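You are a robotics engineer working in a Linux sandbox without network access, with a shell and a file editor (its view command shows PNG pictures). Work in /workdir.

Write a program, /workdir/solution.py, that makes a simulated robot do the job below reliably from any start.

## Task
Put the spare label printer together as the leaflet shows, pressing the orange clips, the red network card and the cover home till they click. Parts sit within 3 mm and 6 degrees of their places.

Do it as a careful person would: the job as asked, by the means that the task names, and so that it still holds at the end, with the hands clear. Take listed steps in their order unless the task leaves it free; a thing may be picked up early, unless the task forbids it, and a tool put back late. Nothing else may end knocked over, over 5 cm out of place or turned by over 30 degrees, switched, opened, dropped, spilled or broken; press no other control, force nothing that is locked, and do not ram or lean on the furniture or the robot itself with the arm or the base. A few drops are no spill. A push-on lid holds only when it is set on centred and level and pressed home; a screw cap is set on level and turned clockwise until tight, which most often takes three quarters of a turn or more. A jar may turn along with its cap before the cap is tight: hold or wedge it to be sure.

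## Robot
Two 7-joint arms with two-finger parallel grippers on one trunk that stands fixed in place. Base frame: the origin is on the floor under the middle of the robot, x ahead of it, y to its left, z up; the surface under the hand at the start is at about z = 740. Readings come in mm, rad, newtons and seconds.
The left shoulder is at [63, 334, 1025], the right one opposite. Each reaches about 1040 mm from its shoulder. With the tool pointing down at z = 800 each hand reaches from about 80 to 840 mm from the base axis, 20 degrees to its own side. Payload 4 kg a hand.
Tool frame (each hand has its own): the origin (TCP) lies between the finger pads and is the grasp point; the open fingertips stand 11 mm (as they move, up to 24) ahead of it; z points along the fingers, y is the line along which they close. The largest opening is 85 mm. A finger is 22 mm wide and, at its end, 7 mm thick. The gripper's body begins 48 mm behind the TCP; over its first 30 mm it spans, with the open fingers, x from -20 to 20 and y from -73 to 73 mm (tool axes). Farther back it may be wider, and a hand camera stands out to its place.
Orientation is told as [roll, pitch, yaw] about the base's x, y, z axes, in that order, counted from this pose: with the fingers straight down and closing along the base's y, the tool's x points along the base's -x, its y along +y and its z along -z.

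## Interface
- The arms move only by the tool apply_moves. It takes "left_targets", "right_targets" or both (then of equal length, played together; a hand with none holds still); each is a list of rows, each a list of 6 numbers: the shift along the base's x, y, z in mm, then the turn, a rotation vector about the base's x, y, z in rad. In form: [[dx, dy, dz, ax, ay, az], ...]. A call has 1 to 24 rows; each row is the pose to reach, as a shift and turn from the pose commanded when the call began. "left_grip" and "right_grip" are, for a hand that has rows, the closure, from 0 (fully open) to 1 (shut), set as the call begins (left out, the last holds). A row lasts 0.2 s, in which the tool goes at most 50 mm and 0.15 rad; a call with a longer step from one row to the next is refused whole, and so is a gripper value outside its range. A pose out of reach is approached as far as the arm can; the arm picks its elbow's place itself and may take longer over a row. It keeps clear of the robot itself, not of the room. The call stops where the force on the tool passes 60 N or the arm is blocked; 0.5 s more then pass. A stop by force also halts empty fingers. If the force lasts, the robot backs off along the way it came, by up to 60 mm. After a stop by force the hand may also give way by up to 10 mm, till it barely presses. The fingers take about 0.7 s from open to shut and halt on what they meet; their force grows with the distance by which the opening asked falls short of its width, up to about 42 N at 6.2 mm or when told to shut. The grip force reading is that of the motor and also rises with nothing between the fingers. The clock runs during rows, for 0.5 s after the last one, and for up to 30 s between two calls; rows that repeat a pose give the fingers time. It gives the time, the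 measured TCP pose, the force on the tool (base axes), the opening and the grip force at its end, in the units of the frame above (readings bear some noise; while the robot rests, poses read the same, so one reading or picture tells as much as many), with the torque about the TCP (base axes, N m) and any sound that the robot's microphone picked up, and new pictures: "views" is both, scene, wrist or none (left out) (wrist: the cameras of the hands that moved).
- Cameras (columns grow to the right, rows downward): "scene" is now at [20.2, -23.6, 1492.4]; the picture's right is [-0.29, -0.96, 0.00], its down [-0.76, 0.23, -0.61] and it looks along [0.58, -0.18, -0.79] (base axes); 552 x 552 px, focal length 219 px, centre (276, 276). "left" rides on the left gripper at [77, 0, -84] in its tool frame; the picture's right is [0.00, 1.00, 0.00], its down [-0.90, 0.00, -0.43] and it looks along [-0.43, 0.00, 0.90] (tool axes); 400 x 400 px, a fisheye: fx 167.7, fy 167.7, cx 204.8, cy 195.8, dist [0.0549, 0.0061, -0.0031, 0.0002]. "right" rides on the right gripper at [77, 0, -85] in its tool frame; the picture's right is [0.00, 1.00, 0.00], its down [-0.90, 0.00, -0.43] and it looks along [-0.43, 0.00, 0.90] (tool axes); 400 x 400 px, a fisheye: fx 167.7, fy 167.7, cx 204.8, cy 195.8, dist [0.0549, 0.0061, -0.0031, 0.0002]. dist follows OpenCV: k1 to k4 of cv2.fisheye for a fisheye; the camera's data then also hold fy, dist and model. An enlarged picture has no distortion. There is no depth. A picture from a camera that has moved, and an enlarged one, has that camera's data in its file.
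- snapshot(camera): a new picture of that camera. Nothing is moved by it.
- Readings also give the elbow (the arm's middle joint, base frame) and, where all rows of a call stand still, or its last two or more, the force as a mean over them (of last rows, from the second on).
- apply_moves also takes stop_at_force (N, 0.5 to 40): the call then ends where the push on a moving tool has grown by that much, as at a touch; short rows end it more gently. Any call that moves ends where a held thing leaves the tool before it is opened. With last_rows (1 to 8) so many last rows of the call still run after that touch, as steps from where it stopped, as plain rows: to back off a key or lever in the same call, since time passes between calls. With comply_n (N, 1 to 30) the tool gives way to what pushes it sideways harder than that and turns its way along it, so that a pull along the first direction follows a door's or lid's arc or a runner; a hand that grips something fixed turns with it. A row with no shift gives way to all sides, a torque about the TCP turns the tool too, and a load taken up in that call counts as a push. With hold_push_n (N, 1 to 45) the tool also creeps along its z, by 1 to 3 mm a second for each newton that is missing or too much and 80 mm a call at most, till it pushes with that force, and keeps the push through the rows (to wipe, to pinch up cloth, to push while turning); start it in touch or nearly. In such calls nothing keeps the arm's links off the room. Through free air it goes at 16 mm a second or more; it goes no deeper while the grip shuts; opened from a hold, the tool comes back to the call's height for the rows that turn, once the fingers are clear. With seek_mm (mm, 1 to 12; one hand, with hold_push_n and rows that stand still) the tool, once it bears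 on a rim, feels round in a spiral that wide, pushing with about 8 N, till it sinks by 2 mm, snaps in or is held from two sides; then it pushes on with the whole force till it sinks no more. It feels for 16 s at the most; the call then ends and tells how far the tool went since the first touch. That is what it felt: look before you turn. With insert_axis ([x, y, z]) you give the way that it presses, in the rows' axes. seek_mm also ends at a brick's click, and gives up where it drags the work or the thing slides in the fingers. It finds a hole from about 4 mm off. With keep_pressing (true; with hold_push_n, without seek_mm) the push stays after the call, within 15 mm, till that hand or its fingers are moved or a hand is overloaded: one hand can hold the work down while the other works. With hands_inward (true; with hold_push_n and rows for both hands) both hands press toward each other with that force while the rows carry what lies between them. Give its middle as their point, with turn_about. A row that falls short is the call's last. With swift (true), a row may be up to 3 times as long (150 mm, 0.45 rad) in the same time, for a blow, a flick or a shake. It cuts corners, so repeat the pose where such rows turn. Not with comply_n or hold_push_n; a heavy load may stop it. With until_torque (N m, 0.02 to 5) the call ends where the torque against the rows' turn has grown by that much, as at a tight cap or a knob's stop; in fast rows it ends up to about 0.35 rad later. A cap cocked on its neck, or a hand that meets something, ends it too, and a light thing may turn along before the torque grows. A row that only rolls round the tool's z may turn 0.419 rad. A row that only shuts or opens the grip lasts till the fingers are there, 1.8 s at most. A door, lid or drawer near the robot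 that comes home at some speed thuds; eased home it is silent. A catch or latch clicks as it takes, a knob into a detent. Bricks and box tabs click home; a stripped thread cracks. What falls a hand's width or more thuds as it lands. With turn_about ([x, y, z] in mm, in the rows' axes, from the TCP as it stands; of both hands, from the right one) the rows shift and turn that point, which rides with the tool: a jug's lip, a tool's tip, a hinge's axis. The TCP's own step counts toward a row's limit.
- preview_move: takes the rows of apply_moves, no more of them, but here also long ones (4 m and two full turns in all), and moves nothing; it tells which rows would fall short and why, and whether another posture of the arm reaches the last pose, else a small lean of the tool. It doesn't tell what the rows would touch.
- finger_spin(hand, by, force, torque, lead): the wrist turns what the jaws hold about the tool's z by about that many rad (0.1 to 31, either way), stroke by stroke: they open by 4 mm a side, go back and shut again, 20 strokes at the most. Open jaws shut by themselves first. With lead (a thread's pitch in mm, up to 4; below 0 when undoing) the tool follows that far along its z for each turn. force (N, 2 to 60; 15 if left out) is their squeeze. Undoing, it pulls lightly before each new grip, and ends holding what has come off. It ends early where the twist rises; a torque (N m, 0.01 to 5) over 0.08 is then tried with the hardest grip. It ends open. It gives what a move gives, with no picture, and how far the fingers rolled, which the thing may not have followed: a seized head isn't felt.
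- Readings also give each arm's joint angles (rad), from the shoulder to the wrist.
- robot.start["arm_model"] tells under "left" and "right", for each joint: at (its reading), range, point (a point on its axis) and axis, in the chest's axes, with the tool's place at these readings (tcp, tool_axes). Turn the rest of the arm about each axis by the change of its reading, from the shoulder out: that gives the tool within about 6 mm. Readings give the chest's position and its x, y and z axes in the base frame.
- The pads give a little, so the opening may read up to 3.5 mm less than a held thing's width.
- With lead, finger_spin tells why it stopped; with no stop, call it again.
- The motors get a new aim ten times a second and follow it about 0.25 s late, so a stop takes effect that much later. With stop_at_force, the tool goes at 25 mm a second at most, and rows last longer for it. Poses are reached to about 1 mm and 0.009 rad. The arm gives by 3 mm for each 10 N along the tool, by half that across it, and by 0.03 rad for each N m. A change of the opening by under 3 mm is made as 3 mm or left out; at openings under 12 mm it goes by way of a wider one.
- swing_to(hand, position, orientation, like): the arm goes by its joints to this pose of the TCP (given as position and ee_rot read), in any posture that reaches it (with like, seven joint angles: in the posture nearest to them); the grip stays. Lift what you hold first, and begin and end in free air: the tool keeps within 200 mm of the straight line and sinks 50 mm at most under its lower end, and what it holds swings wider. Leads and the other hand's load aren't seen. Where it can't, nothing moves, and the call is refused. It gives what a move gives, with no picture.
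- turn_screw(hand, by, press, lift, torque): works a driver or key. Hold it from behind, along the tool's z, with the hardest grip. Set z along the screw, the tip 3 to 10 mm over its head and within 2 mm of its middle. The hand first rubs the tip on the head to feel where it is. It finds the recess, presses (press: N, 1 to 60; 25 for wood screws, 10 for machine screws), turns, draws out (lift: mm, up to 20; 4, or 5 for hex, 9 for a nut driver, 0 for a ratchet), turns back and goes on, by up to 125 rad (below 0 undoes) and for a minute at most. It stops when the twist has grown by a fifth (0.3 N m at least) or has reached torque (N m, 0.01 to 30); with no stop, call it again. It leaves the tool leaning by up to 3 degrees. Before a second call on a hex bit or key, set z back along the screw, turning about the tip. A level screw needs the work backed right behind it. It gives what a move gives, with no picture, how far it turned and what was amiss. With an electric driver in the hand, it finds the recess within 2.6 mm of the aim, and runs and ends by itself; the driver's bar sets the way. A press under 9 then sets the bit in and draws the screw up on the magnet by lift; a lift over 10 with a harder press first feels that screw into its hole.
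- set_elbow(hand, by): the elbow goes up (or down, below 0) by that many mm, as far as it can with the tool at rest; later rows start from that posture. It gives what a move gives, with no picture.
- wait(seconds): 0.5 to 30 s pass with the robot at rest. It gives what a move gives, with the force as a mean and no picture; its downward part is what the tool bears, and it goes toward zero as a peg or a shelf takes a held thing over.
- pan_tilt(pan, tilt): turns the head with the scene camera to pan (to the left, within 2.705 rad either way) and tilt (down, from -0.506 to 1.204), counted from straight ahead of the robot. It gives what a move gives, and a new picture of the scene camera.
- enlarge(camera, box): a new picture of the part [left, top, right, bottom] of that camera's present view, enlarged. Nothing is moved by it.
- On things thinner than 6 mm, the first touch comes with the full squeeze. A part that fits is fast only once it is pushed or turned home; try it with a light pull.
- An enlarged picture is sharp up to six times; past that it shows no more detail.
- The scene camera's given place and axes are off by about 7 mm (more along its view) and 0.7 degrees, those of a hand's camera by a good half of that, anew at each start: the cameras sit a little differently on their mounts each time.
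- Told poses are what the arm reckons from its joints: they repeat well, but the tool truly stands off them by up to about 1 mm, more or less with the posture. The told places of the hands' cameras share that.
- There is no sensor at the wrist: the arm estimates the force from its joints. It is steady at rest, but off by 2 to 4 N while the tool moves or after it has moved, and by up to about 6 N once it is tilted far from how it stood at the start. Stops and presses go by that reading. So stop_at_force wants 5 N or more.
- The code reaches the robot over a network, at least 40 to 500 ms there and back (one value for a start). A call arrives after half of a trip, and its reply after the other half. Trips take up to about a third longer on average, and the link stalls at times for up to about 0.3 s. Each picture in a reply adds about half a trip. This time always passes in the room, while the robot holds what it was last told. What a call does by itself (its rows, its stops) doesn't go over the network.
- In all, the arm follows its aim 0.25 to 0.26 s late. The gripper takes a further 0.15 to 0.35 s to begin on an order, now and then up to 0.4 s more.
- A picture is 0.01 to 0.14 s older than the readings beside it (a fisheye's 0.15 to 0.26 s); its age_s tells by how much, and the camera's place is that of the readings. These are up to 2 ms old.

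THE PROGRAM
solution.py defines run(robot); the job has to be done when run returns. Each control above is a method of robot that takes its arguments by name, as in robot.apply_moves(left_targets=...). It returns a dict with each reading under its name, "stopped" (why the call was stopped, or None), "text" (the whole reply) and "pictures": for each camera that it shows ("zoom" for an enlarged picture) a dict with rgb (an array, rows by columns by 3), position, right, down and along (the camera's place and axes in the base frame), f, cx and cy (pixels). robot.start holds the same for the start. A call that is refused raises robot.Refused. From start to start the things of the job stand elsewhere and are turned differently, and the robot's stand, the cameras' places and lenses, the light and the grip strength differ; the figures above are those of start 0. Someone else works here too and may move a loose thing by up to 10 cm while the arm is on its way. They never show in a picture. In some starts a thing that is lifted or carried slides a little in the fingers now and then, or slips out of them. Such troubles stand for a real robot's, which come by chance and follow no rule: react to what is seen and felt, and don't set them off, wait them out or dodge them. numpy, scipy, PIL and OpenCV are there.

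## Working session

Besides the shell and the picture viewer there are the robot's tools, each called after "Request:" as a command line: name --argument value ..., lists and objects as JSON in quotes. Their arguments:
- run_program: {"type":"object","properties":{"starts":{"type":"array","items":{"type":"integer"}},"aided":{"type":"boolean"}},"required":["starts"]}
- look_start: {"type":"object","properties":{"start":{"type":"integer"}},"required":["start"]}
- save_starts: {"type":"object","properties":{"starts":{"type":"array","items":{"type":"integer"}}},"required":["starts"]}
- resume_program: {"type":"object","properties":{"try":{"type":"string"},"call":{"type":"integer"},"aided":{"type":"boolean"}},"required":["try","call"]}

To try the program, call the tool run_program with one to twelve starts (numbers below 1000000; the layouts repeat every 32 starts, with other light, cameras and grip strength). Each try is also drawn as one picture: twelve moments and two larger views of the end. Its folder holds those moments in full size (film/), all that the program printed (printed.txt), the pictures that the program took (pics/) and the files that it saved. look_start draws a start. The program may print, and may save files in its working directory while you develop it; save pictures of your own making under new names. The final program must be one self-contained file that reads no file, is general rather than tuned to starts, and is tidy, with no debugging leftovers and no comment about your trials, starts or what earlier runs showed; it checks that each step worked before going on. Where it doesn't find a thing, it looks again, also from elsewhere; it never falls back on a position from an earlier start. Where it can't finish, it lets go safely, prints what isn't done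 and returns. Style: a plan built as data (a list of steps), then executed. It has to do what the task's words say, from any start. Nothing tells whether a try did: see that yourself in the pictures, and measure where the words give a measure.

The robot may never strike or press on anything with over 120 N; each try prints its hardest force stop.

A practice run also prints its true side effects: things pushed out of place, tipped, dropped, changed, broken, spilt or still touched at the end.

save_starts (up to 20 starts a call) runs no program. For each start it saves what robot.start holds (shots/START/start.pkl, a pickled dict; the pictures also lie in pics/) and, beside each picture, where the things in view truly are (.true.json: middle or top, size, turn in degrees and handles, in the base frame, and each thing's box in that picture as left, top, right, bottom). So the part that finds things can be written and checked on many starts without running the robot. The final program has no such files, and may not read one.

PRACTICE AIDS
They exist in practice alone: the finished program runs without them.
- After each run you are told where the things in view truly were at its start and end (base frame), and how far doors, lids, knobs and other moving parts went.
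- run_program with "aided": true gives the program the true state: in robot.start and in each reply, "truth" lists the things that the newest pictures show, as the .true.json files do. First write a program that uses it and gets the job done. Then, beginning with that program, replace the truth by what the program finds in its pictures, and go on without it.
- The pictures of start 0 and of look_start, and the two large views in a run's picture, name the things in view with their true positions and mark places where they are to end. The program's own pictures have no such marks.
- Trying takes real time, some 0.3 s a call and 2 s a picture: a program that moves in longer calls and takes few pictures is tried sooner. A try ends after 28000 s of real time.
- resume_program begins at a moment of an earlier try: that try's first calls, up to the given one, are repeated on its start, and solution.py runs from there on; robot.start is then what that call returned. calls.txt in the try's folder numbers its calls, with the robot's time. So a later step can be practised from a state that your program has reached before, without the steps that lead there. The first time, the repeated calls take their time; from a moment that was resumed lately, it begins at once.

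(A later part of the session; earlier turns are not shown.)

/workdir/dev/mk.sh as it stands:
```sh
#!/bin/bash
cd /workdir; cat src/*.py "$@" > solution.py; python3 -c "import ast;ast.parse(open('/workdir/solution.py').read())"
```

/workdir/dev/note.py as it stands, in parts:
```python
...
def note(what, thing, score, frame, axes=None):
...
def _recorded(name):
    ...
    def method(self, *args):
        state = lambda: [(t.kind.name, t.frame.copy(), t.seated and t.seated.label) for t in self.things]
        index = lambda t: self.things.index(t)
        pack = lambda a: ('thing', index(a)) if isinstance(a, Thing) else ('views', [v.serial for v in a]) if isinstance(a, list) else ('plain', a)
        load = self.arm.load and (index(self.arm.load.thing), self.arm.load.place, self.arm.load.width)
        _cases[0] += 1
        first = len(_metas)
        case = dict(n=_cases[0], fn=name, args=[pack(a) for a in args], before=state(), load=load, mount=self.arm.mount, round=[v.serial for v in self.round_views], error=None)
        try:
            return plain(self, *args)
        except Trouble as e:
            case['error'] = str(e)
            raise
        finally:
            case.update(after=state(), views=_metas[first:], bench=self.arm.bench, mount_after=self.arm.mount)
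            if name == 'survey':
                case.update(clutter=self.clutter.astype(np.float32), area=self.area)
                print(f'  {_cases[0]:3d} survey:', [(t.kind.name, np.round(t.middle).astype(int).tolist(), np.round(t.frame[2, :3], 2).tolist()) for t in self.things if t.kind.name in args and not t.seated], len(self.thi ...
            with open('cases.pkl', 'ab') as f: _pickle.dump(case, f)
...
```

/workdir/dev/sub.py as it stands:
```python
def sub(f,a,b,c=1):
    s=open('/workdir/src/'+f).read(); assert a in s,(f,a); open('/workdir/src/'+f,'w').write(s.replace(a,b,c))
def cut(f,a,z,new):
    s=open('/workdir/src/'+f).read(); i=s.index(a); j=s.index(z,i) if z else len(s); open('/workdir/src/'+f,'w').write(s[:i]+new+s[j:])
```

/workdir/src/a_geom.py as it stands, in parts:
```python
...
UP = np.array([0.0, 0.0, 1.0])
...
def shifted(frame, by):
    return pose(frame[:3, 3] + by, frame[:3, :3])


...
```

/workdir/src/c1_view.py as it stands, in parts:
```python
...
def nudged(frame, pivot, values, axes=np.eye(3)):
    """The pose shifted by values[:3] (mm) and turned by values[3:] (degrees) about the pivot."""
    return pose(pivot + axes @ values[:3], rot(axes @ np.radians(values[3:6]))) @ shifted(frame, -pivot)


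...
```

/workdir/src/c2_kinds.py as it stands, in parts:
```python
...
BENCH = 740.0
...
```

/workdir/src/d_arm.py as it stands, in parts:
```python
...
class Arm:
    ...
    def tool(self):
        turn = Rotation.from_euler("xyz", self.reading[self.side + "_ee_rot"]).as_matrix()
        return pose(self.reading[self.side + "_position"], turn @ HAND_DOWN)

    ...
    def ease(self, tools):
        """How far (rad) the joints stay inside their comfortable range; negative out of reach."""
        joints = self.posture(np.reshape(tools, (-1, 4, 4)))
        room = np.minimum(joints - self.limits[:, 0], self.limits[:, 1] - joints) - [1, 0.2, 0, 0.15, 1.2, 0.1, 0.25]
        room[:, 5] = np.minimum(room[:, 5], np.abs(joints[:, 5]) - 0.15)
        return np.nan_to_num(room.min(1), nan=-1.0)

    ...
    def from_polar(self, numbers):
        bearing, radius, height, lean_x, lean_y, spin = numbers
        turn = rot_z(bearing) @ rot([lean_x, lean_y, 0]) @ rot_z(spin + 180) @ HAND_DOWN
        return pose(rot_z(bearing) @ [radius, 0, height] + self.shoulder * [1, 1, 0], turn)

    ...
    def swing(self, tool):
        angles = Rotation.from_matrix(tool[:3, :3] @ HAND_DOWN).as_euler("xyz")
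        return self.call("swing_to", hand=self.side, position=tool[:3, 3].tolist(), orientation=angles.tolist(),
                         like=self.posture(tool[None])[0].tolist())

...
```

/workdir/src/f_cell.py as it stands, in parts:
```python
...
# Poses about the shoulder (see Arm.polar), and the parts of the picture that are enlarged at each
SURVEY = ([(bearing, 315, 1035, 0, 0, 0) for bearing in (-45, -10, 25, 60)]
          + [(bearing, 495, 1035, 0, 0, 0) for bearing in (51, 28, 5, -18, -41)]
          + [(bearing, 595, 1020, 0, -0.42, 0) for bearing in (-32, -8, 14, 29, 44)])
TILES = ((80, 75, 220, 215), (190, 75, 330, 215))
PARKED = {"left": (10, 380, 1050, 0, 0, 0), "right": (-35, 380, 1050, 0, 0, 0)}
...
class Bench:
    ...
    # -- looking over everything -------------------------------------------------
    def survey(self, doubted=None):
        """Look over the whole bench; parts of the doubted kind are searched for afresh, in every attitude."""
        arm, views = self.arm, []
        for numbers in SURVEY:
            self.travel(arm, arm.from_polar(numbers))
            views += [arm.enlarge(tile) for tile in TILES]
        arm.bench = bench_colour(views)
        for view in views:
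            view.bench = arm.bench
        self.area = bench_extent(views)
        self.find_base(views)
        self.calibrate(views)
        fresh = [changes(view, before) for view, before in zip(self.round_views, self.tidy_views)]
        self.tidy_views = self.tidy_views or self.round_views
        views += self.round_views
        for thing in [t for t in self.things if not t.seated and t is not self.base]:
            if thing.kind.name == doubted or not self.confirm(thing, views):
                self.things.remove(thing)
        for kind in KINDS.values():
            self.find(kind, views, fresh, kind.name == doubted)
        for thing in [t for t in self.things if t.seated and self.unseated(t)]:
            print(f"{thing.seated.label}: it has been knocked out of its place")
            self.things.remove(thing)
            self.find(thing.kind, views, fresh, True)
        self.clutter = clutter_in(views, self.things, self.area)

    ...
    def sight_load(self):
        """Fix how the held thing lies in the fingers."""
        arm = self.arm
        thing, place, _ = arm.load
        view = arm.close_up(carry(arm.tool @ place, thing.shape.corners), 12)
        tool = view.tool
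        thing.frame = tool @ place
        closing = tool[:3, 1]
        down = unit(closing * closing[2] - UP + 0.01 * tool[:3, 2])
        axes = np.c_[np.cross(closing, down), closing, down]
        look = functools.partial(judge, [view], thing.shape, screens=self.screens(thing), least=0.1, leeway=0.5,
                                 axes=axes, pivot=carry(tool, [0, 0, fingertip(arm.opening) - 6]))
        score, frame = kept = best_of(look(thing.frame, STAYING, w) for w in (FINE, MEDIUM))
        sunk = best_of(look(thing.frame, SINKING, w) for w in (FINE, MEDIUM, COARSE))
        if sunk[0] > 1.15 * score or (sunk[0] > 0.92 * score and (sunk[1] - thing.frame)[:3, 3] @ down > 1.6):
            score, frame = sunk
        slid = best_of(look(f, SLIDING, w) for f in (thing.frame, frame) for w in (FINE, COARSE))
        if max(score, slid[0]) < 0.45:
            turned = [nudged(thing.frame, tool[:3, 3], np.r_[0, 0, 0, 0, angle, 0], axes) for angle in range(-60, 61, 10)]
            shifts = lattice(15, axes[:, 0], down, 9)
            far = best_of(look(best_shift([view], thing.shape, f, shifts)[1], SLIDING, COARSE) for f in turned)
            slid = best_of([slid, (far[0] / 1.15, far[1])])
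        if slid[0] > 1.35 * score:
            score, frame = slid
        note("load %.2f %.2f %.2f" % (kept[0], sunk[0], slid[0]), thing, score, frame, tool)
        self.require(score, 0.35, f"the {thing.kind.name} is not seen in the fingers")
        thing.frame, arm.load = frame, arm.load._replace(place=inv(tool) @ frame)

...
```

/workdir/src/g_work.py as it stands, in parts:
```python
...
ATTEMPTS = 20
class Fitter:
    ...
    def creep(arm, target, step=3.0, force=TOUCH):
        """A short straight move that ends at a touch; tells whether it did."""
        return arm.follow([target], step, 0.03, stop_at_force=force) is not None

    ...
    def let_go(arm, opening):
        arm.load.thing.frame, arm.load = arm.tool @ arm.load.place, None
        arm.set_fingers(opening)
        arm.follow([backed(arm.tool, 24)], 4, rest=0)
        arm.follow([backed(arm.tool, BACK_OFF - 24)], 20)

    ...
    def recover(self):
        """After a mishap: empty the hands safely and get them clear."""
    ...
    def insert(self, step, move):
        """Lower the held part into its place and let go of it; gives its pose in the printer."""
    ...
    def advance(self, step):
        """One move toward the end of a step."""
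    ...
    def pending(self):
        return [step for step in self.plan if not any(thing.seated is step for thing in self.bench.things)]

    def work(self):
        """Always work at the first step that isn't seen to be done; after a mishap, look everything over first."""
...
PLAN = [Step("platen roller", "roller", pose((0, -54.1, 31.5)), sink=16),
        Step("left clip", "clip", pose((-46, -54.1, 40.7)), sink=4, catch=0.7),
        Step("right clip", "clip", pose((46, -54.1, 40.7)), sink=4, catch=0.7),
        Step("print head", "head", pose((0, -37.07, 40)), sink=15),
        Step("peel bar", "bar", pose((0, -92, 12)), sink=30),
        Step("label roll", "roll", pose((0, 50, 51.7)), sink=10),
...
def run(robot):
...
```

```bash
cd /workdir; cat src/g_work.py
```

```text
# ---------------------------------------------------------------------------
# The handling
# ---------------------------------------------------------------------------
TOUCH = 7.0
ATTEMPTS = 20


class Fitter:
    def __init__(self, robot, plan):
        self.right, self.left = Arm(robot, "right"), Arm(robot, "left")
        self.bench = Bench(self.right, Counter(step.kind for step in plan))
        self.plan, self.mishaps, self.failed_grasps = plan, (Trouble, robot.Refused), []

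    # -- small moves -------------------------------------------------------------
    @staticmethod
    def creep(arm, target, step=3.0, force=TOUCH):
        """A short straight move that ends at a touch; tells whether it did."""
        return arm.follow([target], step, 0.03, stop_at_force=force) is not None

    @staticmethod
    def align(arm, target):
        for _ in range(3):
            if max(gap(arm.tool, target)) > 0.15:
                arm.follow([target], 4, 0.03, 3)

    def park(self, arm):
        target = arm.from_polar(PARKED[arm.side])
        if gap(arm.tool, target)[0] > 20:
            self.bench.travel(arm, target)

    def check_load(self, arm):
        """See that the thing is still held, and where the camera allows it, how."""
        if arm.opening < arm.load.width - 3:
            raise Trouble(f"the {arm.load.thing.kind.name} is no longer in the fingers")
        if arm is self.bench.arm:
            self.bench.sight_load()

    # -- taking and leaving --------------------------------------------------------
    def approach(self, thing, move):
        """Bring the open fingers round the thing; gives False, with the hand clear, if it lies otherwise."""
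        arm, tool, views = move.arm, move.tool @ move.skew, []
        planned = thing.frame @ tool
        self.bench.travel(arm, backed(planned))
        arm.set_fingers(move.openings[0])
        for distance in (BACK_OFF, 25):
            if self.creep(arm, backed(thing.frame @ tool, distance), 5):
                raise Trouble(f"the fingers met something above the {thing.kind.name}")
            if arm is self.bench.arm:
                self.bench.sight(thing, views)
            if max(gap(thing.frame @ tool, planned)) > 5:
                arm.follow([backed(arm.tool, BACK_OFF - distance)], 10)
                return False
        grasp = thing.frame @ tool
        self.align(arm, backed(grasp, 25))
        if self.creep(arm, grasp) and gap(arm.tool, grasp)[0] > 2:
            raise Trouble(f"the fingers met something beside the {thing.kind.name}")
        return True

    def lift(self, thing, move):
        """Shut the fingers on the thing and raise it."""
        arm = move.arm
        place = move.skew @ inv(arm.tool) @ thing.frame
        place[1, 3] = inv(move.tool)[1, 3]
        arm.set_fingers(0)
        if not -3.5 < arm.opening - move.width < 2.5 + 25 * abs(move.skew[0, 1]):
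            message = f"the fingers shut to {arm.opening:.0f} mm on the {thing.kind.name}"
            arm.set_fingers(move.openings[0])
            raise Trouble(message)
        arm.load = Load(thing, place, min(arm.opening, move.width))
        if self.creep(arm, shifted(arm.tool, 20 * UP), 5, 15):
            self.let_go(arm, move.openings[0])
            raise Trouble(f"the {thing.kind.name} is caught")
        arm.sounds = ""
        arm.follow([shifted(arm.tool, 30 * UP)], 15)

    def pick(self, thing, move):
        """Take the thing up; gives False if the move has to be planned anew."""
        planned = thing.frame @ move.tool @ move.skew
        try:
            if not self.approach(thing, move):
                return False
            self.lift(thing, move)
        except Trouble:
            self.failed_grasps.append(planned)
            raise
        self.check_load(move.arm)
        return True

    @staticmethod
    def let_go(arm, opening):
        arm.load.thing.frame, arm.load = arm.tool @ arm.load.place, None
        arm.set_fingers(opening)
        arm.follow([backed(arm.tool, 24)], 4, rest=0)
        arm.follow([backed(arm.tool, BACK_OFF - 24)], 20)

    def set_down(self, arm, goal, opening, look=True):
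        thing = arm.load.thing
        self.bench.travel(arm, shifted(goal, 40 * UP) @ inv(arm.load.place))
        if look:
            self.check_load(arm)
            self.align(arm, shifted(goal, 40 * UP) @ inv(arm.load.place))
        if not self.creep(arm, shifted(goal, 8 * UP) @ inv(arm.load.place), 4):
            self.creep(arm, shifted(goal, -6 * UP) @ inv(arm.load.place), 1.0)
        note("down", thing, 0, arm.tool @ arm.load.place, goal)
        self.let_go(arm, opening)
        thing.frame = laid_flat(thing.kind, goal, BENCH)

    def stow(self, arm):
        """Put what the hand holds down on a free place, as it is held."""
        thing, place, width = arm.load
        goals, costs = resting_goals(thing, self.bench.area, self.bench.cloud(thing), self.right)
        tools = goals @ inv(place)
        best = np.argmin(costs + handiness(arm, tools) + 20 * (1 + tools[:, 2, 2]) ** 2)
        self.set_down(arm, goals[best], width + 10, look=False)

    def recover(self):
        """After a mishap: empty the hands safely and get them clear."""
        for arm in (self.right, self.left):
            arm.call("wait", seconds=1.0)
            if arm.load and arm.opening < arm.load.width - 3:
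                arm.load = None
            if arm.load:
                self.stow(arm)
            elif arm.tool[2, 3] < CRUISE + 20:
                self.creep(arm, backed(arm.tool, 40), 5, 15)
        self.park(self.left)

    # -- fitting -------------------------------------------------------------------
    def insert(self, step, move):
        """Lower the held part into its place and let go of it; gives its pose in the printer."""
        arm, bench = self.right, self.bench
        thing, place = arm.load.thing, inv(bench.base.frame) @ move.goal

        def above(height):
            return shifted(bench.base.frame @ place, height * UP) @ inv(arm.load.place)

        def aim(height):
            self.check_load(arm)
            if not aside:
                bench.sight_base(carry(bench.base.frame, place[:3, 3]))
            room = clearance(hand_shape(move.openings[1]), above(0), bench.cloud(thing))
            if room < 0.2 or gap(above(0), move.goal @ move.tool)[1] > 20:
                raise Trouble(f"the {thing.kind.name} has shifted too far in the fingers")
            self.align(arm, above(height))

        def is_down():
            return (arm.tool - above(0))[2, 3] < step.catch + np.clip(step.sink / 2, 2, 3.5)

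        high = max(CRUISE + 8 - lowest(thing.shape, move.goal), step.sink + 20)
        aside = 75 * (thing.kind.name == "cover")
        for attempt in range(3):
            if attempt:
                self.creep(arm, shifted(arm.tool, (above(high) - arm.tool)[2, 3] * UP), 5, 15)
            if aside:
                bench.travel(arm, above(high) @ pose(-aside * X))
                self.check_load(arm)
                bench.sight_base(carry(above(0), [aside, 0, 80]))
            if aside or not attempt:
                bench.travel(arm, above(high))
            aim(high)
            if self.creep(arm, above(step.sink + 5), 5):
                raise Trouble(f"the {thing.kind.name} met something on its way in")
            aim(step.sink + 5)
            self.creep(arm, above(-4), 1.5)
            note("in", thing, 0, arm.tool @ arm.load.place, bench.base.frame @ place)
            if attempt and not is_down():
                arm.press(12, seek_mm=3)
                note("seek", thing, 0, arm.tool @ arm.load.place, bench.base.frame @ place)
            if is_down():
                break
        else:
            raise Trouble(f"the {thing.kind.name} does not go in")
        for force in (30, 42):
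            if step.catch and not self.clicked():
                arm.press(force)
                note("pressed " + arm.sounds, thing, 0, arm.tool @ arm.load.place, bench.base.frame @ place)
        self.let_go(arm, move.openings[1])
        return place

    def clicked(self):
        return "snap" in self.right.sounds or "click" in self.right.sounds

    def press_home(self, thing):
        """Press on the top of a part with the shut fingers."""
        arm = self.right
        top = carry(thing.frame, [0, 0, thing.shape.high[2]])
        numbers = arm.polar(pose(top + fingertip(0) * UP, HAND_DOWN))
        tool = arm.from_polar(np.r_[numbers[:5], 0])
        self.bench.travel(arm, backed(tool, 30))
        arm.set_fingers(0)
        self.creep(arm, backed(tool, -4), 1.5)
        arm.press(40)
        arm.follow([backed(tool, 30)], 6)

    def finish(self, step, thing, place):
        """Count the part as seated if it is seen in its place, pressed home if it should click."""
        seated = self.bench.inspect(thing, place)
        if seated and step.catch and not self.clicked():
            self.press_home(thing)
            seated = self.bench.inspect(thing, place)
        if seated:
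            thing.seated, self.right.sounds = step, ""
        return seated

    def choose(self, step):
        """The best next move for a step: straight into the printer, or else to a handier place."""
        bench, loose, failed = self.bench, self.bench.loose(step.kind), self.failed_grasps
        if not loose:
            raise Trouble(f"no {step.kind} is in view")
        loose.sort(key=lambda thing: np.linalg.norm(thing.middle - carry(bench.base.frame, step.place[:3, 3])))
        for thing in loose:
            goals = np.array([bench.base.frame @ step.place @ pose(rotation=turn) for turn in thing.kind.turns])
            move = best_move(self.right, thing, goals, np.zeros(len(goals)), bench.cloud(thing), failed, True)
            if move:
                return thing, move, True
        for skew, arm, thing in itertools.product((0, 12, -12, 24, -24, 36, -36), (self.right, self.left), loose):
            cloud = bench.cloud(thing)
            move = best_move(arm, thing, *resting_goals(thing, bench.area, cloud, self.right), cloud, failed, skew=skew)
            if move:
                return thing, move, False
        raise Trouble(f"the {step.kind} can't be taken where it lies")

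    def advance(self, step):
        """One move toward the end of a step."""
        home = self.bench.base.frame @ step.place
        for thing in self.bench.loose(step.kind):
            if max(misfit(thing.kind, thing.frame, home)) < 2 and self.finish(step, thing, step.place):
                return
        thing, move, fitting = self.choose(step)
        print(step.label, "direct" if fitting else "via", move.arm.side, round(move.cost, 1), move.width, move.openings)
        lay = thing.frame
        if move.arm is self.left:
            self.park(self.right)
        if self.pick(thing, move):
            if fitting:
                self.finish(step, thing, self.insert(step, move))
            else:
                thing.left_poses.append(lay)
                self.set_down(move.arm, move.goal, move.openings[1])
        self.park(self.left)

    def pending(self):
        return [step for step in self.plan if not any(thing.seated is step for thing in self.bench.things)]

    def work(self):
        """Always work at the first step that isn't seen to be done; after a mishap, look everything over first."""
        attempts, surveyed, doubted = Counter(), False, None
        while self.pending() and attempts[self.pending()[0].label] < ATTEMPTS:
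            step = self.pending()[0]
            try:
                if surveyed:
                    attempts[step.label] += 1
                    self.advance(step)
                else:
                    self.recover()
                    self.bench.survey(doubted)
                    surveyed = True
            except self.mishaps as trouble:
                print(f"{step.label}: {trouble}")
                attempts[step.label] += not surveyed
                surveyed, doubted = False, step.kind


PLAN = [Step("platen roller", "roller", pose((0, -54.1, 31.5)), sink=16),
        Step("left clip", "clip", pose((-46, -54.1, 40.7)), sink=4, catch=0.7),
        Step("right clip", "clip", pose((46, -54.1, 40.7)), sink=4, catch=0.7),
        Step("print head", "head", pose((0, -37.07, 40)), sink=15),
        Step("peel bar", "bar", pose((0, -92, 12)), sink=30),
        Step("label roll", "roll", pose((0, 50, 51.7)), sink=10),
        Step("left guide", "guide", pose((-36.5, 50, 12), rot_z(180)), sink=8.2),
        Step("right guide", "guide", pose((36.5, 50, 12)), sink=8.2),
        Step("network card", "card", pose((-62, 50, 12)), sink=17.2, catch=4.5),
        Step("battery", "battery", pose((62, 50, 12)), sink=23.2),
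        Step("cover", "cover", pose((0, 12.5, 43)), sink=7.4, catch=1.3)]


def run(robot):
    fitter = Fitter(robot, PLAN)
    fitter.left.swing(fitter.left.from_polar(PARKED["left"]))
    fitter.right.swing(fitter.right.from_polar(SURVEY[0]))
    fitter.work()
    fitter.recover()
    fitter.park(fitter.right)
    left_over = [step.label for step in fitter.pending()]
    print("Not done: " + ", ".join(left_over) if left_over else "The printer is put together.")
```

```bash
cd /workdir; cat dev/sub.py; cat dev/log2.sh; cat dev/log.sh; cat /tmp/t3.py; awk 'length > 120 {print FILENAME": "FNR": "length}' src/*.py; ls runs | tail -3; du -sh runs; df -h /workdir | tail -1
```

```text
def sub(f,a,b,c=1):
    s=open('/workdir/src/'+f).read(); assert a in s,(f,a); open('/workdir/src/'+f,'w').write(s.replace(a,b,c))
def cut(f,a,z,new):
    s=open('/workdir/src/'+f).read(); i=s.index(a); j=s.index(z,i) if z else len(s); open('/workdir/src/'+f,'w').write(s[:i]+new+s[j:])
#!/bin/bash
# the course of a run, without the single looks
cut -c1-${2:-170} /workdir/runs/$1/log.txt | awk '
/ round base | base base | calibrate /{ next }
/ load /{ if ($7>0.45) next }
/ sight /{ if ($4>0.5) next }
/ check /{ if ($5>0.5) next }
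/ audit /{ if ($5>0.45) next }
/  find /{ if (t) f=$2" "$3$4; next }
/ survey:/{ t=1; sub(/survey:/,"survey " f) }
/on purpose| down |apply_moves.*snap None/{ next }
{ sub(/ 0.00 d /," d "); gsub(/ +/," "); gsub(/, /,","); gsub(/-0\.0,/,"0,"); gsub(/0\.0,/,"0,"); print }'
#!/bin/bash
# short log: only the lines worth a look
cut -c1-${2:-150} /workdir/runs/$1/log.txt | awk '
/ round base | base base /{ if ($4>0.5) next }
/ load /{ if ($3>0.52 && $7==$3) next }
/ sight /{ if ($4>0.55) next }
/ check /{ if ($5>0.55) next }
/  find /{ if (!t) { gsub(/[\[\],]/,"",$3); if ($3>0.4) next } }
/ survey:/{ t=1 }
/apply_moves.*snap None/{ next }
{ sub(/ 0.00 d /," d "); gsub(/ +/," "); print }'
__name__='x'; exec(open('/workdir/dev/show.py').read())
for name in ('019_start0','019_start2','020_start1','020_start3','020_start4','020_start5','020_start6','020_start7'):
    r=Run(name); out=[]
    for n,c in r.cases.items():
        if c['fn'] in('sight','sight_load','inspect') and c['before'][r.subject(n)][0]=='bar':
            got=[]
            def note(what,thing,score,frame,axes=None): got.append((score,frame))
            b,args,res=r.replay(n); sc,fr=got[-1]; t=true_near(b.arm.taken[-1].truth,'bar',carry(fr,BAR.middle))
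            e=fr[:3,:3].T@(carry(fr,BAR.middle)-t['centre']) if t else np.full(3,np.nan)
            out.append(f"{c['fn'][-4:]} {sc:.2f} {e[0]:.1f},{e[1]:.1f},{e[2]:.1f}")
    print(name,' | '.join(out))
src/f_cell.py: 202: 122
020_start7
021_start8
021_start9
2.2G	runs
/dev/vda        252G  3.7G   78G   5% /
```

```bash
cd /workdir; export OMP_NUM_THREADS=1 OPENBLAS_NUM_THREADS=1; cp -r src /tmp/src_bak3
python3 - <<'E'
import sys; sys.path.insert(0,'dev')
from sub import *
sub('f_cell.py','''            turned = [nudged(thing.frame, tool[:3, 3], np.r_[0, 0, 0, 0, angle, 0], axes) for angle in range(-60, 61, 10)]
''','''            turned = [nudged(thing.frame, tool[:3, 3], np.r_[0, 0, 0, 0, a, 0], axes) for a in range(-60, 61, 10)]
''')
cut('g_work.py','def run(robot):',None,'''def run(robot):
    fitter = Fitter(robot, PLAN)
    fitter.work()
    fitter.withdraw()
    left_over = [step.label for step in fitter.pending()]
    print("Not done: " + ", ".join(left_over) if left_over else "The printer is put together.")
''')
sub('g_work.py','''        self.plan, self.mishaps, self.failed_grasps = plan, (Trouble, robot.Refused), []
''','''        self.plan, self.mishaps, self.failed_grasps = plan, (Trouble, robot.Refused), []
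        self.unswung = [(self.left, PARKED["left"]), (self.right, SURVEY[0])]
''')
E
grep -n "def recover" -A 14 src/g_work.py; time python3 /tmp/t3.py
```

```text
117:    def recover(self):
118-        """After a mishap: empty the hands safely and get them clear."""
119-        for arm in (self.right, self.left):
120-            arm.call("wait", seconds=1.0)
121-            if arm.load and arm.opening < arm.load.width - 3:
122-                arm.load = None
123-            if arm.load:
124-                self.stow(arm)
125-            elif arm.tool[2, 3] < CRUISE + 20:
126-                self.creep(arm, backed(arm.tool, 40), 5, 15)
127-        self.park(self.left)
128-
129-    # -- fitting -------------------------------------------------------------------
130-    def insert(self, step, move):
131-        """Lower the held part into its place and let go of it; gives its pose in the printer."""
019_start0 ight 0.59 1.0,-0.3,0.0 | ight 0.58 0.9,-0.6,-0.0 | ight 0.57 0.8,-0.5,-0.0 | load 0.66 -0.8,-0.3,-1.3 | load 0.81 -0.3,-0.3,-1.8 | ight 0.66 0.5,-0.4,0.0 | ight 0.66 0.6,-0.4,0.0 | load 0.74 0.5,0.3,0.3 | load 0.81 0.5,0.4,0.1 | load 0.83 0.3,0.7,0.4 | pect 0.68 -0.1,0.3,-0.6
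019_start2 ight 0.59 1.3,-0.5,0.0 | ight 0.58 1.4,-0.6,0.0 | load 0.68 1.6,-0.0,0.4 | load 0.81 0.2,0.2,0.7 | load 0.82 0.4,1.1,-0.1 | pect 0.69 -1.1,-1.0,-2.2
020_start1 ight 0.59 -1.0,-1.1,-0.0 | ight 0.65 -0.8,-1.1,-0.0 | load 0.77 -0.6,-0.7,-0.1 | load 0.62 -0.0,0.2,-0.5 | load 0.68 -0.3,0.2,-0.3 | pect 0.66 0.2,-0.7,-0.9
020_start3 ight 0.61 -0.4,1.1,0.0 | ight 0.63 -0.2,1.0,0.0 | load 0.76 -0.3,0.8,0.6 | load 0.65 0.3,0.7,0.5 | load 0.68 -0.2,0.2,0.4 | pect 0.68 1.2,-0.6,-0.6
020_start4 ight 0.58 -0.5,-0.5,0.0 | ight 0.66 -0.1,-0.3,0.0 | load 0.75 0.4,0.3,0.1 | load 0.64 -1.1,-0.2,2.7 | load 0.61 -0.8,0.1,2.2 | pect 0.63 0.1,0.2,0.0
020_start5 ight 0.50 -1.1,-0.1,0.0 | ight 0.52 -1.0,-0.1,0.0 | load 0.66 -0.6,0.6,0.2 | load 0.64 -0.7,1.1,0.3 | load 0.64 -1.0,1.0,0.1 | pect 0.56 -0.2,0.5,-1.2
020_start6 ight 0.64 -0.2,0.8,0.0 | ight 0.59 0.3,0.8,0.0 | load 0.69 1.0,1.4,0.1 | load 0.74 0.1,1.1,-0.4 | load 0.76 0.4,0.9,0.5 | pect 0.62 0.5,0.9,0.4
020_start7 ight 0.68 0.8,-0.2,-0.0 | ight 0.70 0.7,-0.3,-0.0 | load 0.73 0.5,-0.1,0.0 | load 0.72 1.0,-0.1,-0.4 | load 0.70 0.7,0.2,-0.3 | pect 0.64 0.4,0.4,0.2
real	0m27.008s
user	0m26.215s
sys	0m0.294s
```

```bash
cd /workdir; export OMP_NUM_THREADS=1 OPENBLAS_NUM_THREADS=1
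python3 - <<'E'
import sys; sys.path.insert(0,'dev')
from sub import *
sub('g_work.py','''        self.unswung = [(self.left, PARKED["left"]), (self.right, SURVEY[0])]
''','')
sub('g_work.py','''    def park(self, arm):
''','''    def take_posture(self):
        """Bring both arms into the elbow-up posture that the planning assumes."""
        self.left.swing(self.left.from_polar(PARKED["left"]))
        self.right.swing(self.right.from_polar(SURVEY[0]))

    def park(self, arm):
''')
sub('g_work.py','''        self.park(self.left)

    # -- fitting''','''        self.park(self.left)

    def withdraw(self):
        """Leave the work with both hands empty and clear of it."""
        for _ in range(3):
            try:
                self.recover()
                self.park(self.right)
                return
            except self.mishaps as trouble:
                print(f"leaving the work: {trouble}")
        for arm in (self.right, self.left):
            if arm.load:
                self.creep(arm, shifted(arm.tool, (BENCH - arm.tool[2, 3]) * UP), 4)
                self.let_go(arm, arm.load.width + 10)

    # -- fitting''')
cut('g_work.py','''        attempts, surveyed, doubted = Counter(), False, None''','''PLAN = ''','''        attempts, surveys, surveyed, doubted = Counter(), Counter(), False, None
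        while self.pending() and attempts[self.pending()[0].label] < ATTEMPTS:
            step = self.pending()[0]
            try:
                if surveyed:
                    attempts[step.label] += 1
                    self.advance(step)
                    continue
                if self.bench.base:
                    self.recover()
                else:
                    self.take_posture()
                surveys[step.label] += 1
                self.bench.survey(doubted, OTHER_SIDES[(surveys[step.label] - 1) % len(OTHER_SIDES)])
                surveyed = True
            except self.mishaps as trouble:
                print(f"{step.label}: {trouble}")
                attempts[step.label] += not surveyed
                surveyed, doubted = False, step.kind


''')
sub('f_cell.py','''TILES = ''','''# Added to these poses in turn, so that a repeated survey looks from elsewhere
OTHER_SIDES = np.array([(0, 0, 0, 0, 0, 0), (-6, -15, 10, 0, 0, 15), (4, -25, 15, 0, 0, -15)])
TILES = ''')
sub('f_cell.py','''    def survey(self, doubted=None):''','''    def survey(self, doubted, aside):''')
sub('f_cell.py','''        for numbers in SURVEY:
''','''        for numbers in SURVEY + aside:
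''')
sub('f_cell.py','''SURVEY = ([(bearing, 315, 1035, 0, 0, 0) for bearing in (-45, -10, 25, 60)]
          + [(bearing, 495, 1035, 0, 0, 0) for bearing in (51, 28, 5, -18, -41)]
          + [(bearing, 595, 1020, 0, -0.42, 0) for bearing in (-32, -8, 14, 29, 44)])''','''SURVEY = np.array([(bearing, 315, 1035, 0, 0, 0) for bearing in (-45, -10, 25, 60)]
                  + [(bearing, 495, 1035, 0, 0, 0) for bearing in (51, 28, 5, -18, -41)]
                  + [(bearing, 595, 1020, 0, -0.42, 0) for bearing in (-32, -8, 14, 29, 44)])''')
E
cat dev/sv.py; cat dev/show.py; sed -n 1,40p dev/plan_test.py
```

```text
__name__='x'; exec(open('/workdir/dev/show.py').read())
def survey_case(a):
    """bench as the survey left it, its views, and the earlier round views"""
    name,n=a.split('.')[:2]; r=Run(name); c=r.cases[int(n)]; b,args=r.setup(int(n))
    V=[r.view(m['serial'],c['mount_after'],c['bench']) for m in c['views']]
    earlier=b.round_views; b.round_views=V[-4:]; b.area=c['area']; b.clutter=c['clutter']; b.things=[]
    for k,f,s in c['after']:
        t=Thing(KINDS[k],f); t.seated=next((p for p in PLAN if p.label==s),s); b.things.append(t)
        if k=='base': b.base=t
    truth=[t for v in V for t in v.truth or []]
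    return b,V,earlier,truth,r
def parts(V,kind,f,scr):
    f2,sup=fit(V,kind.shape,f,(.3,)*6,FINE,scr)
    return f'sup {sup:.2f} like {likeness(V,kind.shape,f,scr,0.6):.2f} apart {apartness(V,kind.shape,f,scr):.2f}'
def colour_stats(V,kind,f,scr):
    import collections; out=collections.defaultdict(list)
    for v in V:
        P=Patches(v,kind.shape,f,scr,800); px=v.project(P.points); ok=P.open&v.shows(px)
        if not ok.any(): continue
        logs=sample(v.logs,px[ok][None])[0]-v.bench; up=unit(P.areas[ok])[:,2]>0.7
        for c in np.unique(P.colours[ok]):
            for u in (True,False):
                m=(P.colours[ok]==c)&(up==u)
                if m.sum()>10: out[str(c),'top' if u else 'side'].append(np.r_[np.median(chroma(logs[m])-NEUTRAL,0),np.median(logs[m].mean(1))])
    return {k:(np.round(np.median(x,0),2).tolist(),np.round(np.array(x)[:,2].min(),2),np.round(np.array(x)[:,2].max(),2)) for k,x in out.items()}
def trust_picture(v,shape,f,scr,size=400,zoom=None):
    """crop round the thing; edge points green where they found their edge, red where not"""
    px=v.project(carry(f,shape.corners)); lo,hi=px.min(0),px.max(0); mid=(lo+hi)/2; z=zoom or min(size/((hi-lo).max()+16),8)
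    M=np.array([[z,0,size/2-z*mid[0]],[0,z,size/2-z*mid[1]]])
    im=cv2.warpAffine((255*(v.rgb/255.)**.65).astype(np.uint8),M,(size,size),flags=cv2.INTER_CUBIC)
    t=Trace(v,shape,f,1.0,scr)
    if len(t.points):
        _,w=t.pull(t.offsets(f),0.4)
        for p,x in zip(t.pixels@M[:,:2].T+M[:,2],w): cv2.circle(im,tuple(np.round(p).astype(int).tolist()),1,(int(255*(1-x)),int(255*x),0),-1)
    return im
exec(open('/workdir/dev/tools.py').read())
def note(*a): pass
class Run:
    def __init__(self,name):
        self.dir=glob.glob(f'/workdir/runs/{name}')[0]; self.cases={}; self.metas={}
        with open(self.dir+'/cases.pkl','rb') as f:
            while True:
                try: c=pickle.load(f)
                except EOFError: break
                self.cases[c['n']]=c
                for m in c['views']: self.metas[m['serial']]=m
        self.files=sorted(glob.glob(self.dir+'/pics/*_zoom.png'),key=lambda f:int(os.path.basename(f).split('_')[0]))
    def view(self,serial,mount,bench):
        m=self.metas[serial]; T=m['told']
        v=View(dict(rgb=np.array(Image.open(self.files[serial]).convert('RGB')),position=T[:3,3],right=T[:3,0],down=T[:3,1],along=T[:3,2],f=m['f'],cx=m['centre'][0]+.5,cy=m['centre'][1]+.5),mount)
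        v.tool=m['tool']; v.bench=bench; v.serial=serial; v.truth=m['truth']; v.screens=[(hand_shape(round(m['opening']),False),v.tool)]; v.opening=m['opening']
        return v
    def setup(self,n):
        c=self.cases[n]; run=self; queue=[m['serial'] for m in c['views']]
        class A:
            mount=c['mount']; bench=c['bench']; load=None; side='right'; taken=[]
            tool=c['views'][0]['tool'] if c['views'] else None; opening=c['views'][0]['opening'] if c['views'] else 85
            def enlarge(s,*a): s.taken.append(run.view(queue.pop(0),s.mount,s.bench)); return s.taken[-1]
            close_up=enlarge
            def __getattr__(s,k):
                if k=='lengths': return np.array([420.,400,300])
                if k=='shoulder': return np.array([63.,-334,1025])
                return lambda *a:(np.zeros(6) if k=='polar' else pose((400,-300,1000),HAND_DOWN))
        b=Bench(A(),Counter(s.kind for s in PLAN)); b.travel=lambda *a:None
        for k,f,s in c['before']:
            t=Thing(KINDS[k],f); t.seated=next((p for p in PLAN if p.label==s),s); b.things.append(t)
            if k=='base': b.base=t
        if c['load']: b.arm.load=Load(b.things[c['load'][0]],*c['load'][1:])
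        if c['fn']=='survey': b.round_views=[self.view(s,c['mount'],c['bench']) for s in c['round']]
        sv=[x for x in self.cases.values() if x['fn']=='survey' and x['n']<n]
        if sv: b.clutter=sv[-1]['clutter']; b.area=sv[-1]['area']
        args=[b.things[a] if t=='thing' else [self.view(s,c['mount'],c['bench']) for s in a] if t=='views' else a for t,a in c['args']]
        return b,args
    def replay(self,n):
        b,args=self.setup(n)
        try: r=getattr(b,self.cases[n]['fn'])(*args)
        except Trouble as e: r=e
        return b,args,r
    def subject(self,n):
        c=self.cases[n]
        return c['args'][0][1] if c['fn'] in('sight','inspect') else c['load'][0] if c['fn']=='sight_load' else [k for k,_,_ in c['before']].index('base')
    def pictures(self,n,which=None,size=.6):
        c=self.cases[n]; out=[]
        for k,m in enumerate(c['views']):
            if which is not None and k not in which and len(c['views'])>1: continue
            v=self.view(m['serial'],c['mount_after'],c['bench']); v.name=f"{n} {c['fn']}"
            things=c['after'] if c['fn']=='survey' else [c['after'][self.subject(n)]]
            im=overlay(v,[(KINDS[k].shape,f) for k,f,_ in things],2); out.append(cv2.resize(im,None,fx=size,fy=size,interpolation=cv2.INTER_AREA))
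        return out
if __name__=='__main__':
    r=Run(sys.argv[1]); ims=[]
    for a in sys.argv[2:]:
        n,*w=map(int,a.split('.')); ims+=r.pictures(n,w or None)
    grid(ims,3 if len(ims)!=4 else 2)
exec(open('/workdir/dev/tools.py').read())
class Rb: Refused=RuntimeError
def scene(s):
    r=Rb(); r.start=pickle.load(open(f'/workdir/shots/{s}/start.pkl','rb')); F=Fitter(r,PLAN); b=F.bench
    V=dataset(s,'s*'); c=bench_colour(V)
    for v in V: v.bench=c
    b.area=bench_extent(V)
    b.things=[Thing(KINDS[n],squared(KINDS[n],G)) for n,sh,G in fitted(s)]
    b.base=next(t for t in b.things if t.kind.name=='base')
    b.clutter=clutter_in(V,b.things,b.area)
    return F
def desc(m,th):
    a=th.frame@m.tool; b=m.goal@m.tool
    ln=lambda T:round(np.degrees(np.arccos(np.clip(-T[2,2],-1,1))))
    return f"{m.arm.side[0]} c{m.cost:.0f} w{m.width:.0f} {ln(a)}/{ln(b)} s{heading(m.skew[:,0]):.0f} ->{np.round(m.goal[2,:3],1).tolist()}"
def chain(F,step,th):
    line=[]; keep=F.bench.loose; F.bench.loose=lambda n:[th]; ok=False
    for k in range(6):
        try: t,m,fit_=F.choose(step)
        except Trouble as e: line.append('NONE'); break
        line.append(desc(m,t))
        if fit_: ok=True; break
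        t.left_poses.append(t.frame); t.frame=laid_flat(t.kind,m.goal,BENCH)
    F.bench.loose=keep; th.left_poses=[]
    return ok,line
if __name__=='__main__':
    s=int(sys.argv[1]); F=scene(s); b=F.bench; rng=np.random.default_rng(s); only=sys.argv[2:]
    for step in PLAN:
        th=b.loose(step.kind)[0]
        if (not only or step.kind in only) and step.label not in('left clip',):
            cloud=b.cloud(th); tree=cKDTree(cloud[:,:2]); orig=th.frame
            for up in th.kind.rests:
                for _ in range(2000):
                    p=(orig[:2,3]+b.base.frame[:2,3])/2+rng.normal(0,80,2); c=((p-AREA_LOW)/CELL).astype(int)
                    if tree.query(p)[0]>th.shape.radius+15 and 0<=c[0]<300 and 0<=c[1]<433 and b.area[tuple(c)]: break
                th.frame=resting(th.shape,rot_z(rng.uniform(0,360))@upright(np.array(up)),p,BENCH); t0=time.time()
                ok,line=chain(F,step,th)
                print('  ' if ok else '!!',step.kind,np.round(up,1).tolist(),np.round(p).astype(int).tolist(),f'{time.time()-t0:.0f}s',' | '.join(line),flush=True)
        th.frame=b.base.frame@step.place; th.seated=True
```

```bash
cd /workdir; export OMP_NUM_THREADS=1 OPENBLAS_NUM_THREADS=1
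sed -i 's/t.kind.name in args and/t.kind.name in args[:1] and/' dev/note.py
cat > dev/final.sh <<'E'
#!/bin/bash
# the program without the development notes
cd /workdir; cat src/*.py | grep -v '^ *note(' | grep -v 'print(step.label, "direct"' > ${1:-solution.py}; python3 -c "import ast;ast.parse(open('${1:-solution.py}').read())"
E
chmod +x dev/final.sh; dev/final.sh /tmp/final.py; wc /tmp/final.py
cat > /tmp/t1.py <<'E'
exec(open('/workdir/dev/tools.py').read())
class Rb: Refused=RuntimeError
r=Rb(); r.start=pickle.load(open(f'/workdir/shots/0/start.pkl','rb')); F=Fitter(r,PLAN); a=F.right
for s in OTHER_SIDES:
    T=np.array([a.from_polar(n) for n in SURVEY+s]); print(np.round(a.ease(T),2), T[3,:3,3].round(), T[-1,:3,3].round())
E
python3 /tmp/t1.py; dev/mk.sh dev/note.py
```

```text
 1857 11118 93949 /tmp/final.py
[0.52 0.52 0.52 0.52 0.56 0.56 0.56 0.56 0.56 0.66 0.66 0.66 0.66 0.66] [ 218.  -57. 1035.] [ 488.   84. 1020.]
[0.51 0.51 0.51 0.51 0.55 0.55 0.55 0.55 0.55 0.67 0.67 0.67 0.67 0.67] [ 237.  -87. 1045.] [ 517.   27. 1030.]
[0.5  0.5  0.5  0.5  0.55 0.55 0.55 0.55 0.55 0.67 0.67 0.67 0.67 0.67] [ 187.  -69. 1050.] [ 442.   94. 1035.]
```

```bash
cd /workdir; sed -i 's/(4, -25, 15, 0, 0, -15)/(2, 0, 20, 0, 0, -18)/' src/f_cell.py; dev/mk.sh dev/note.py
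```

```text
(no output)
```

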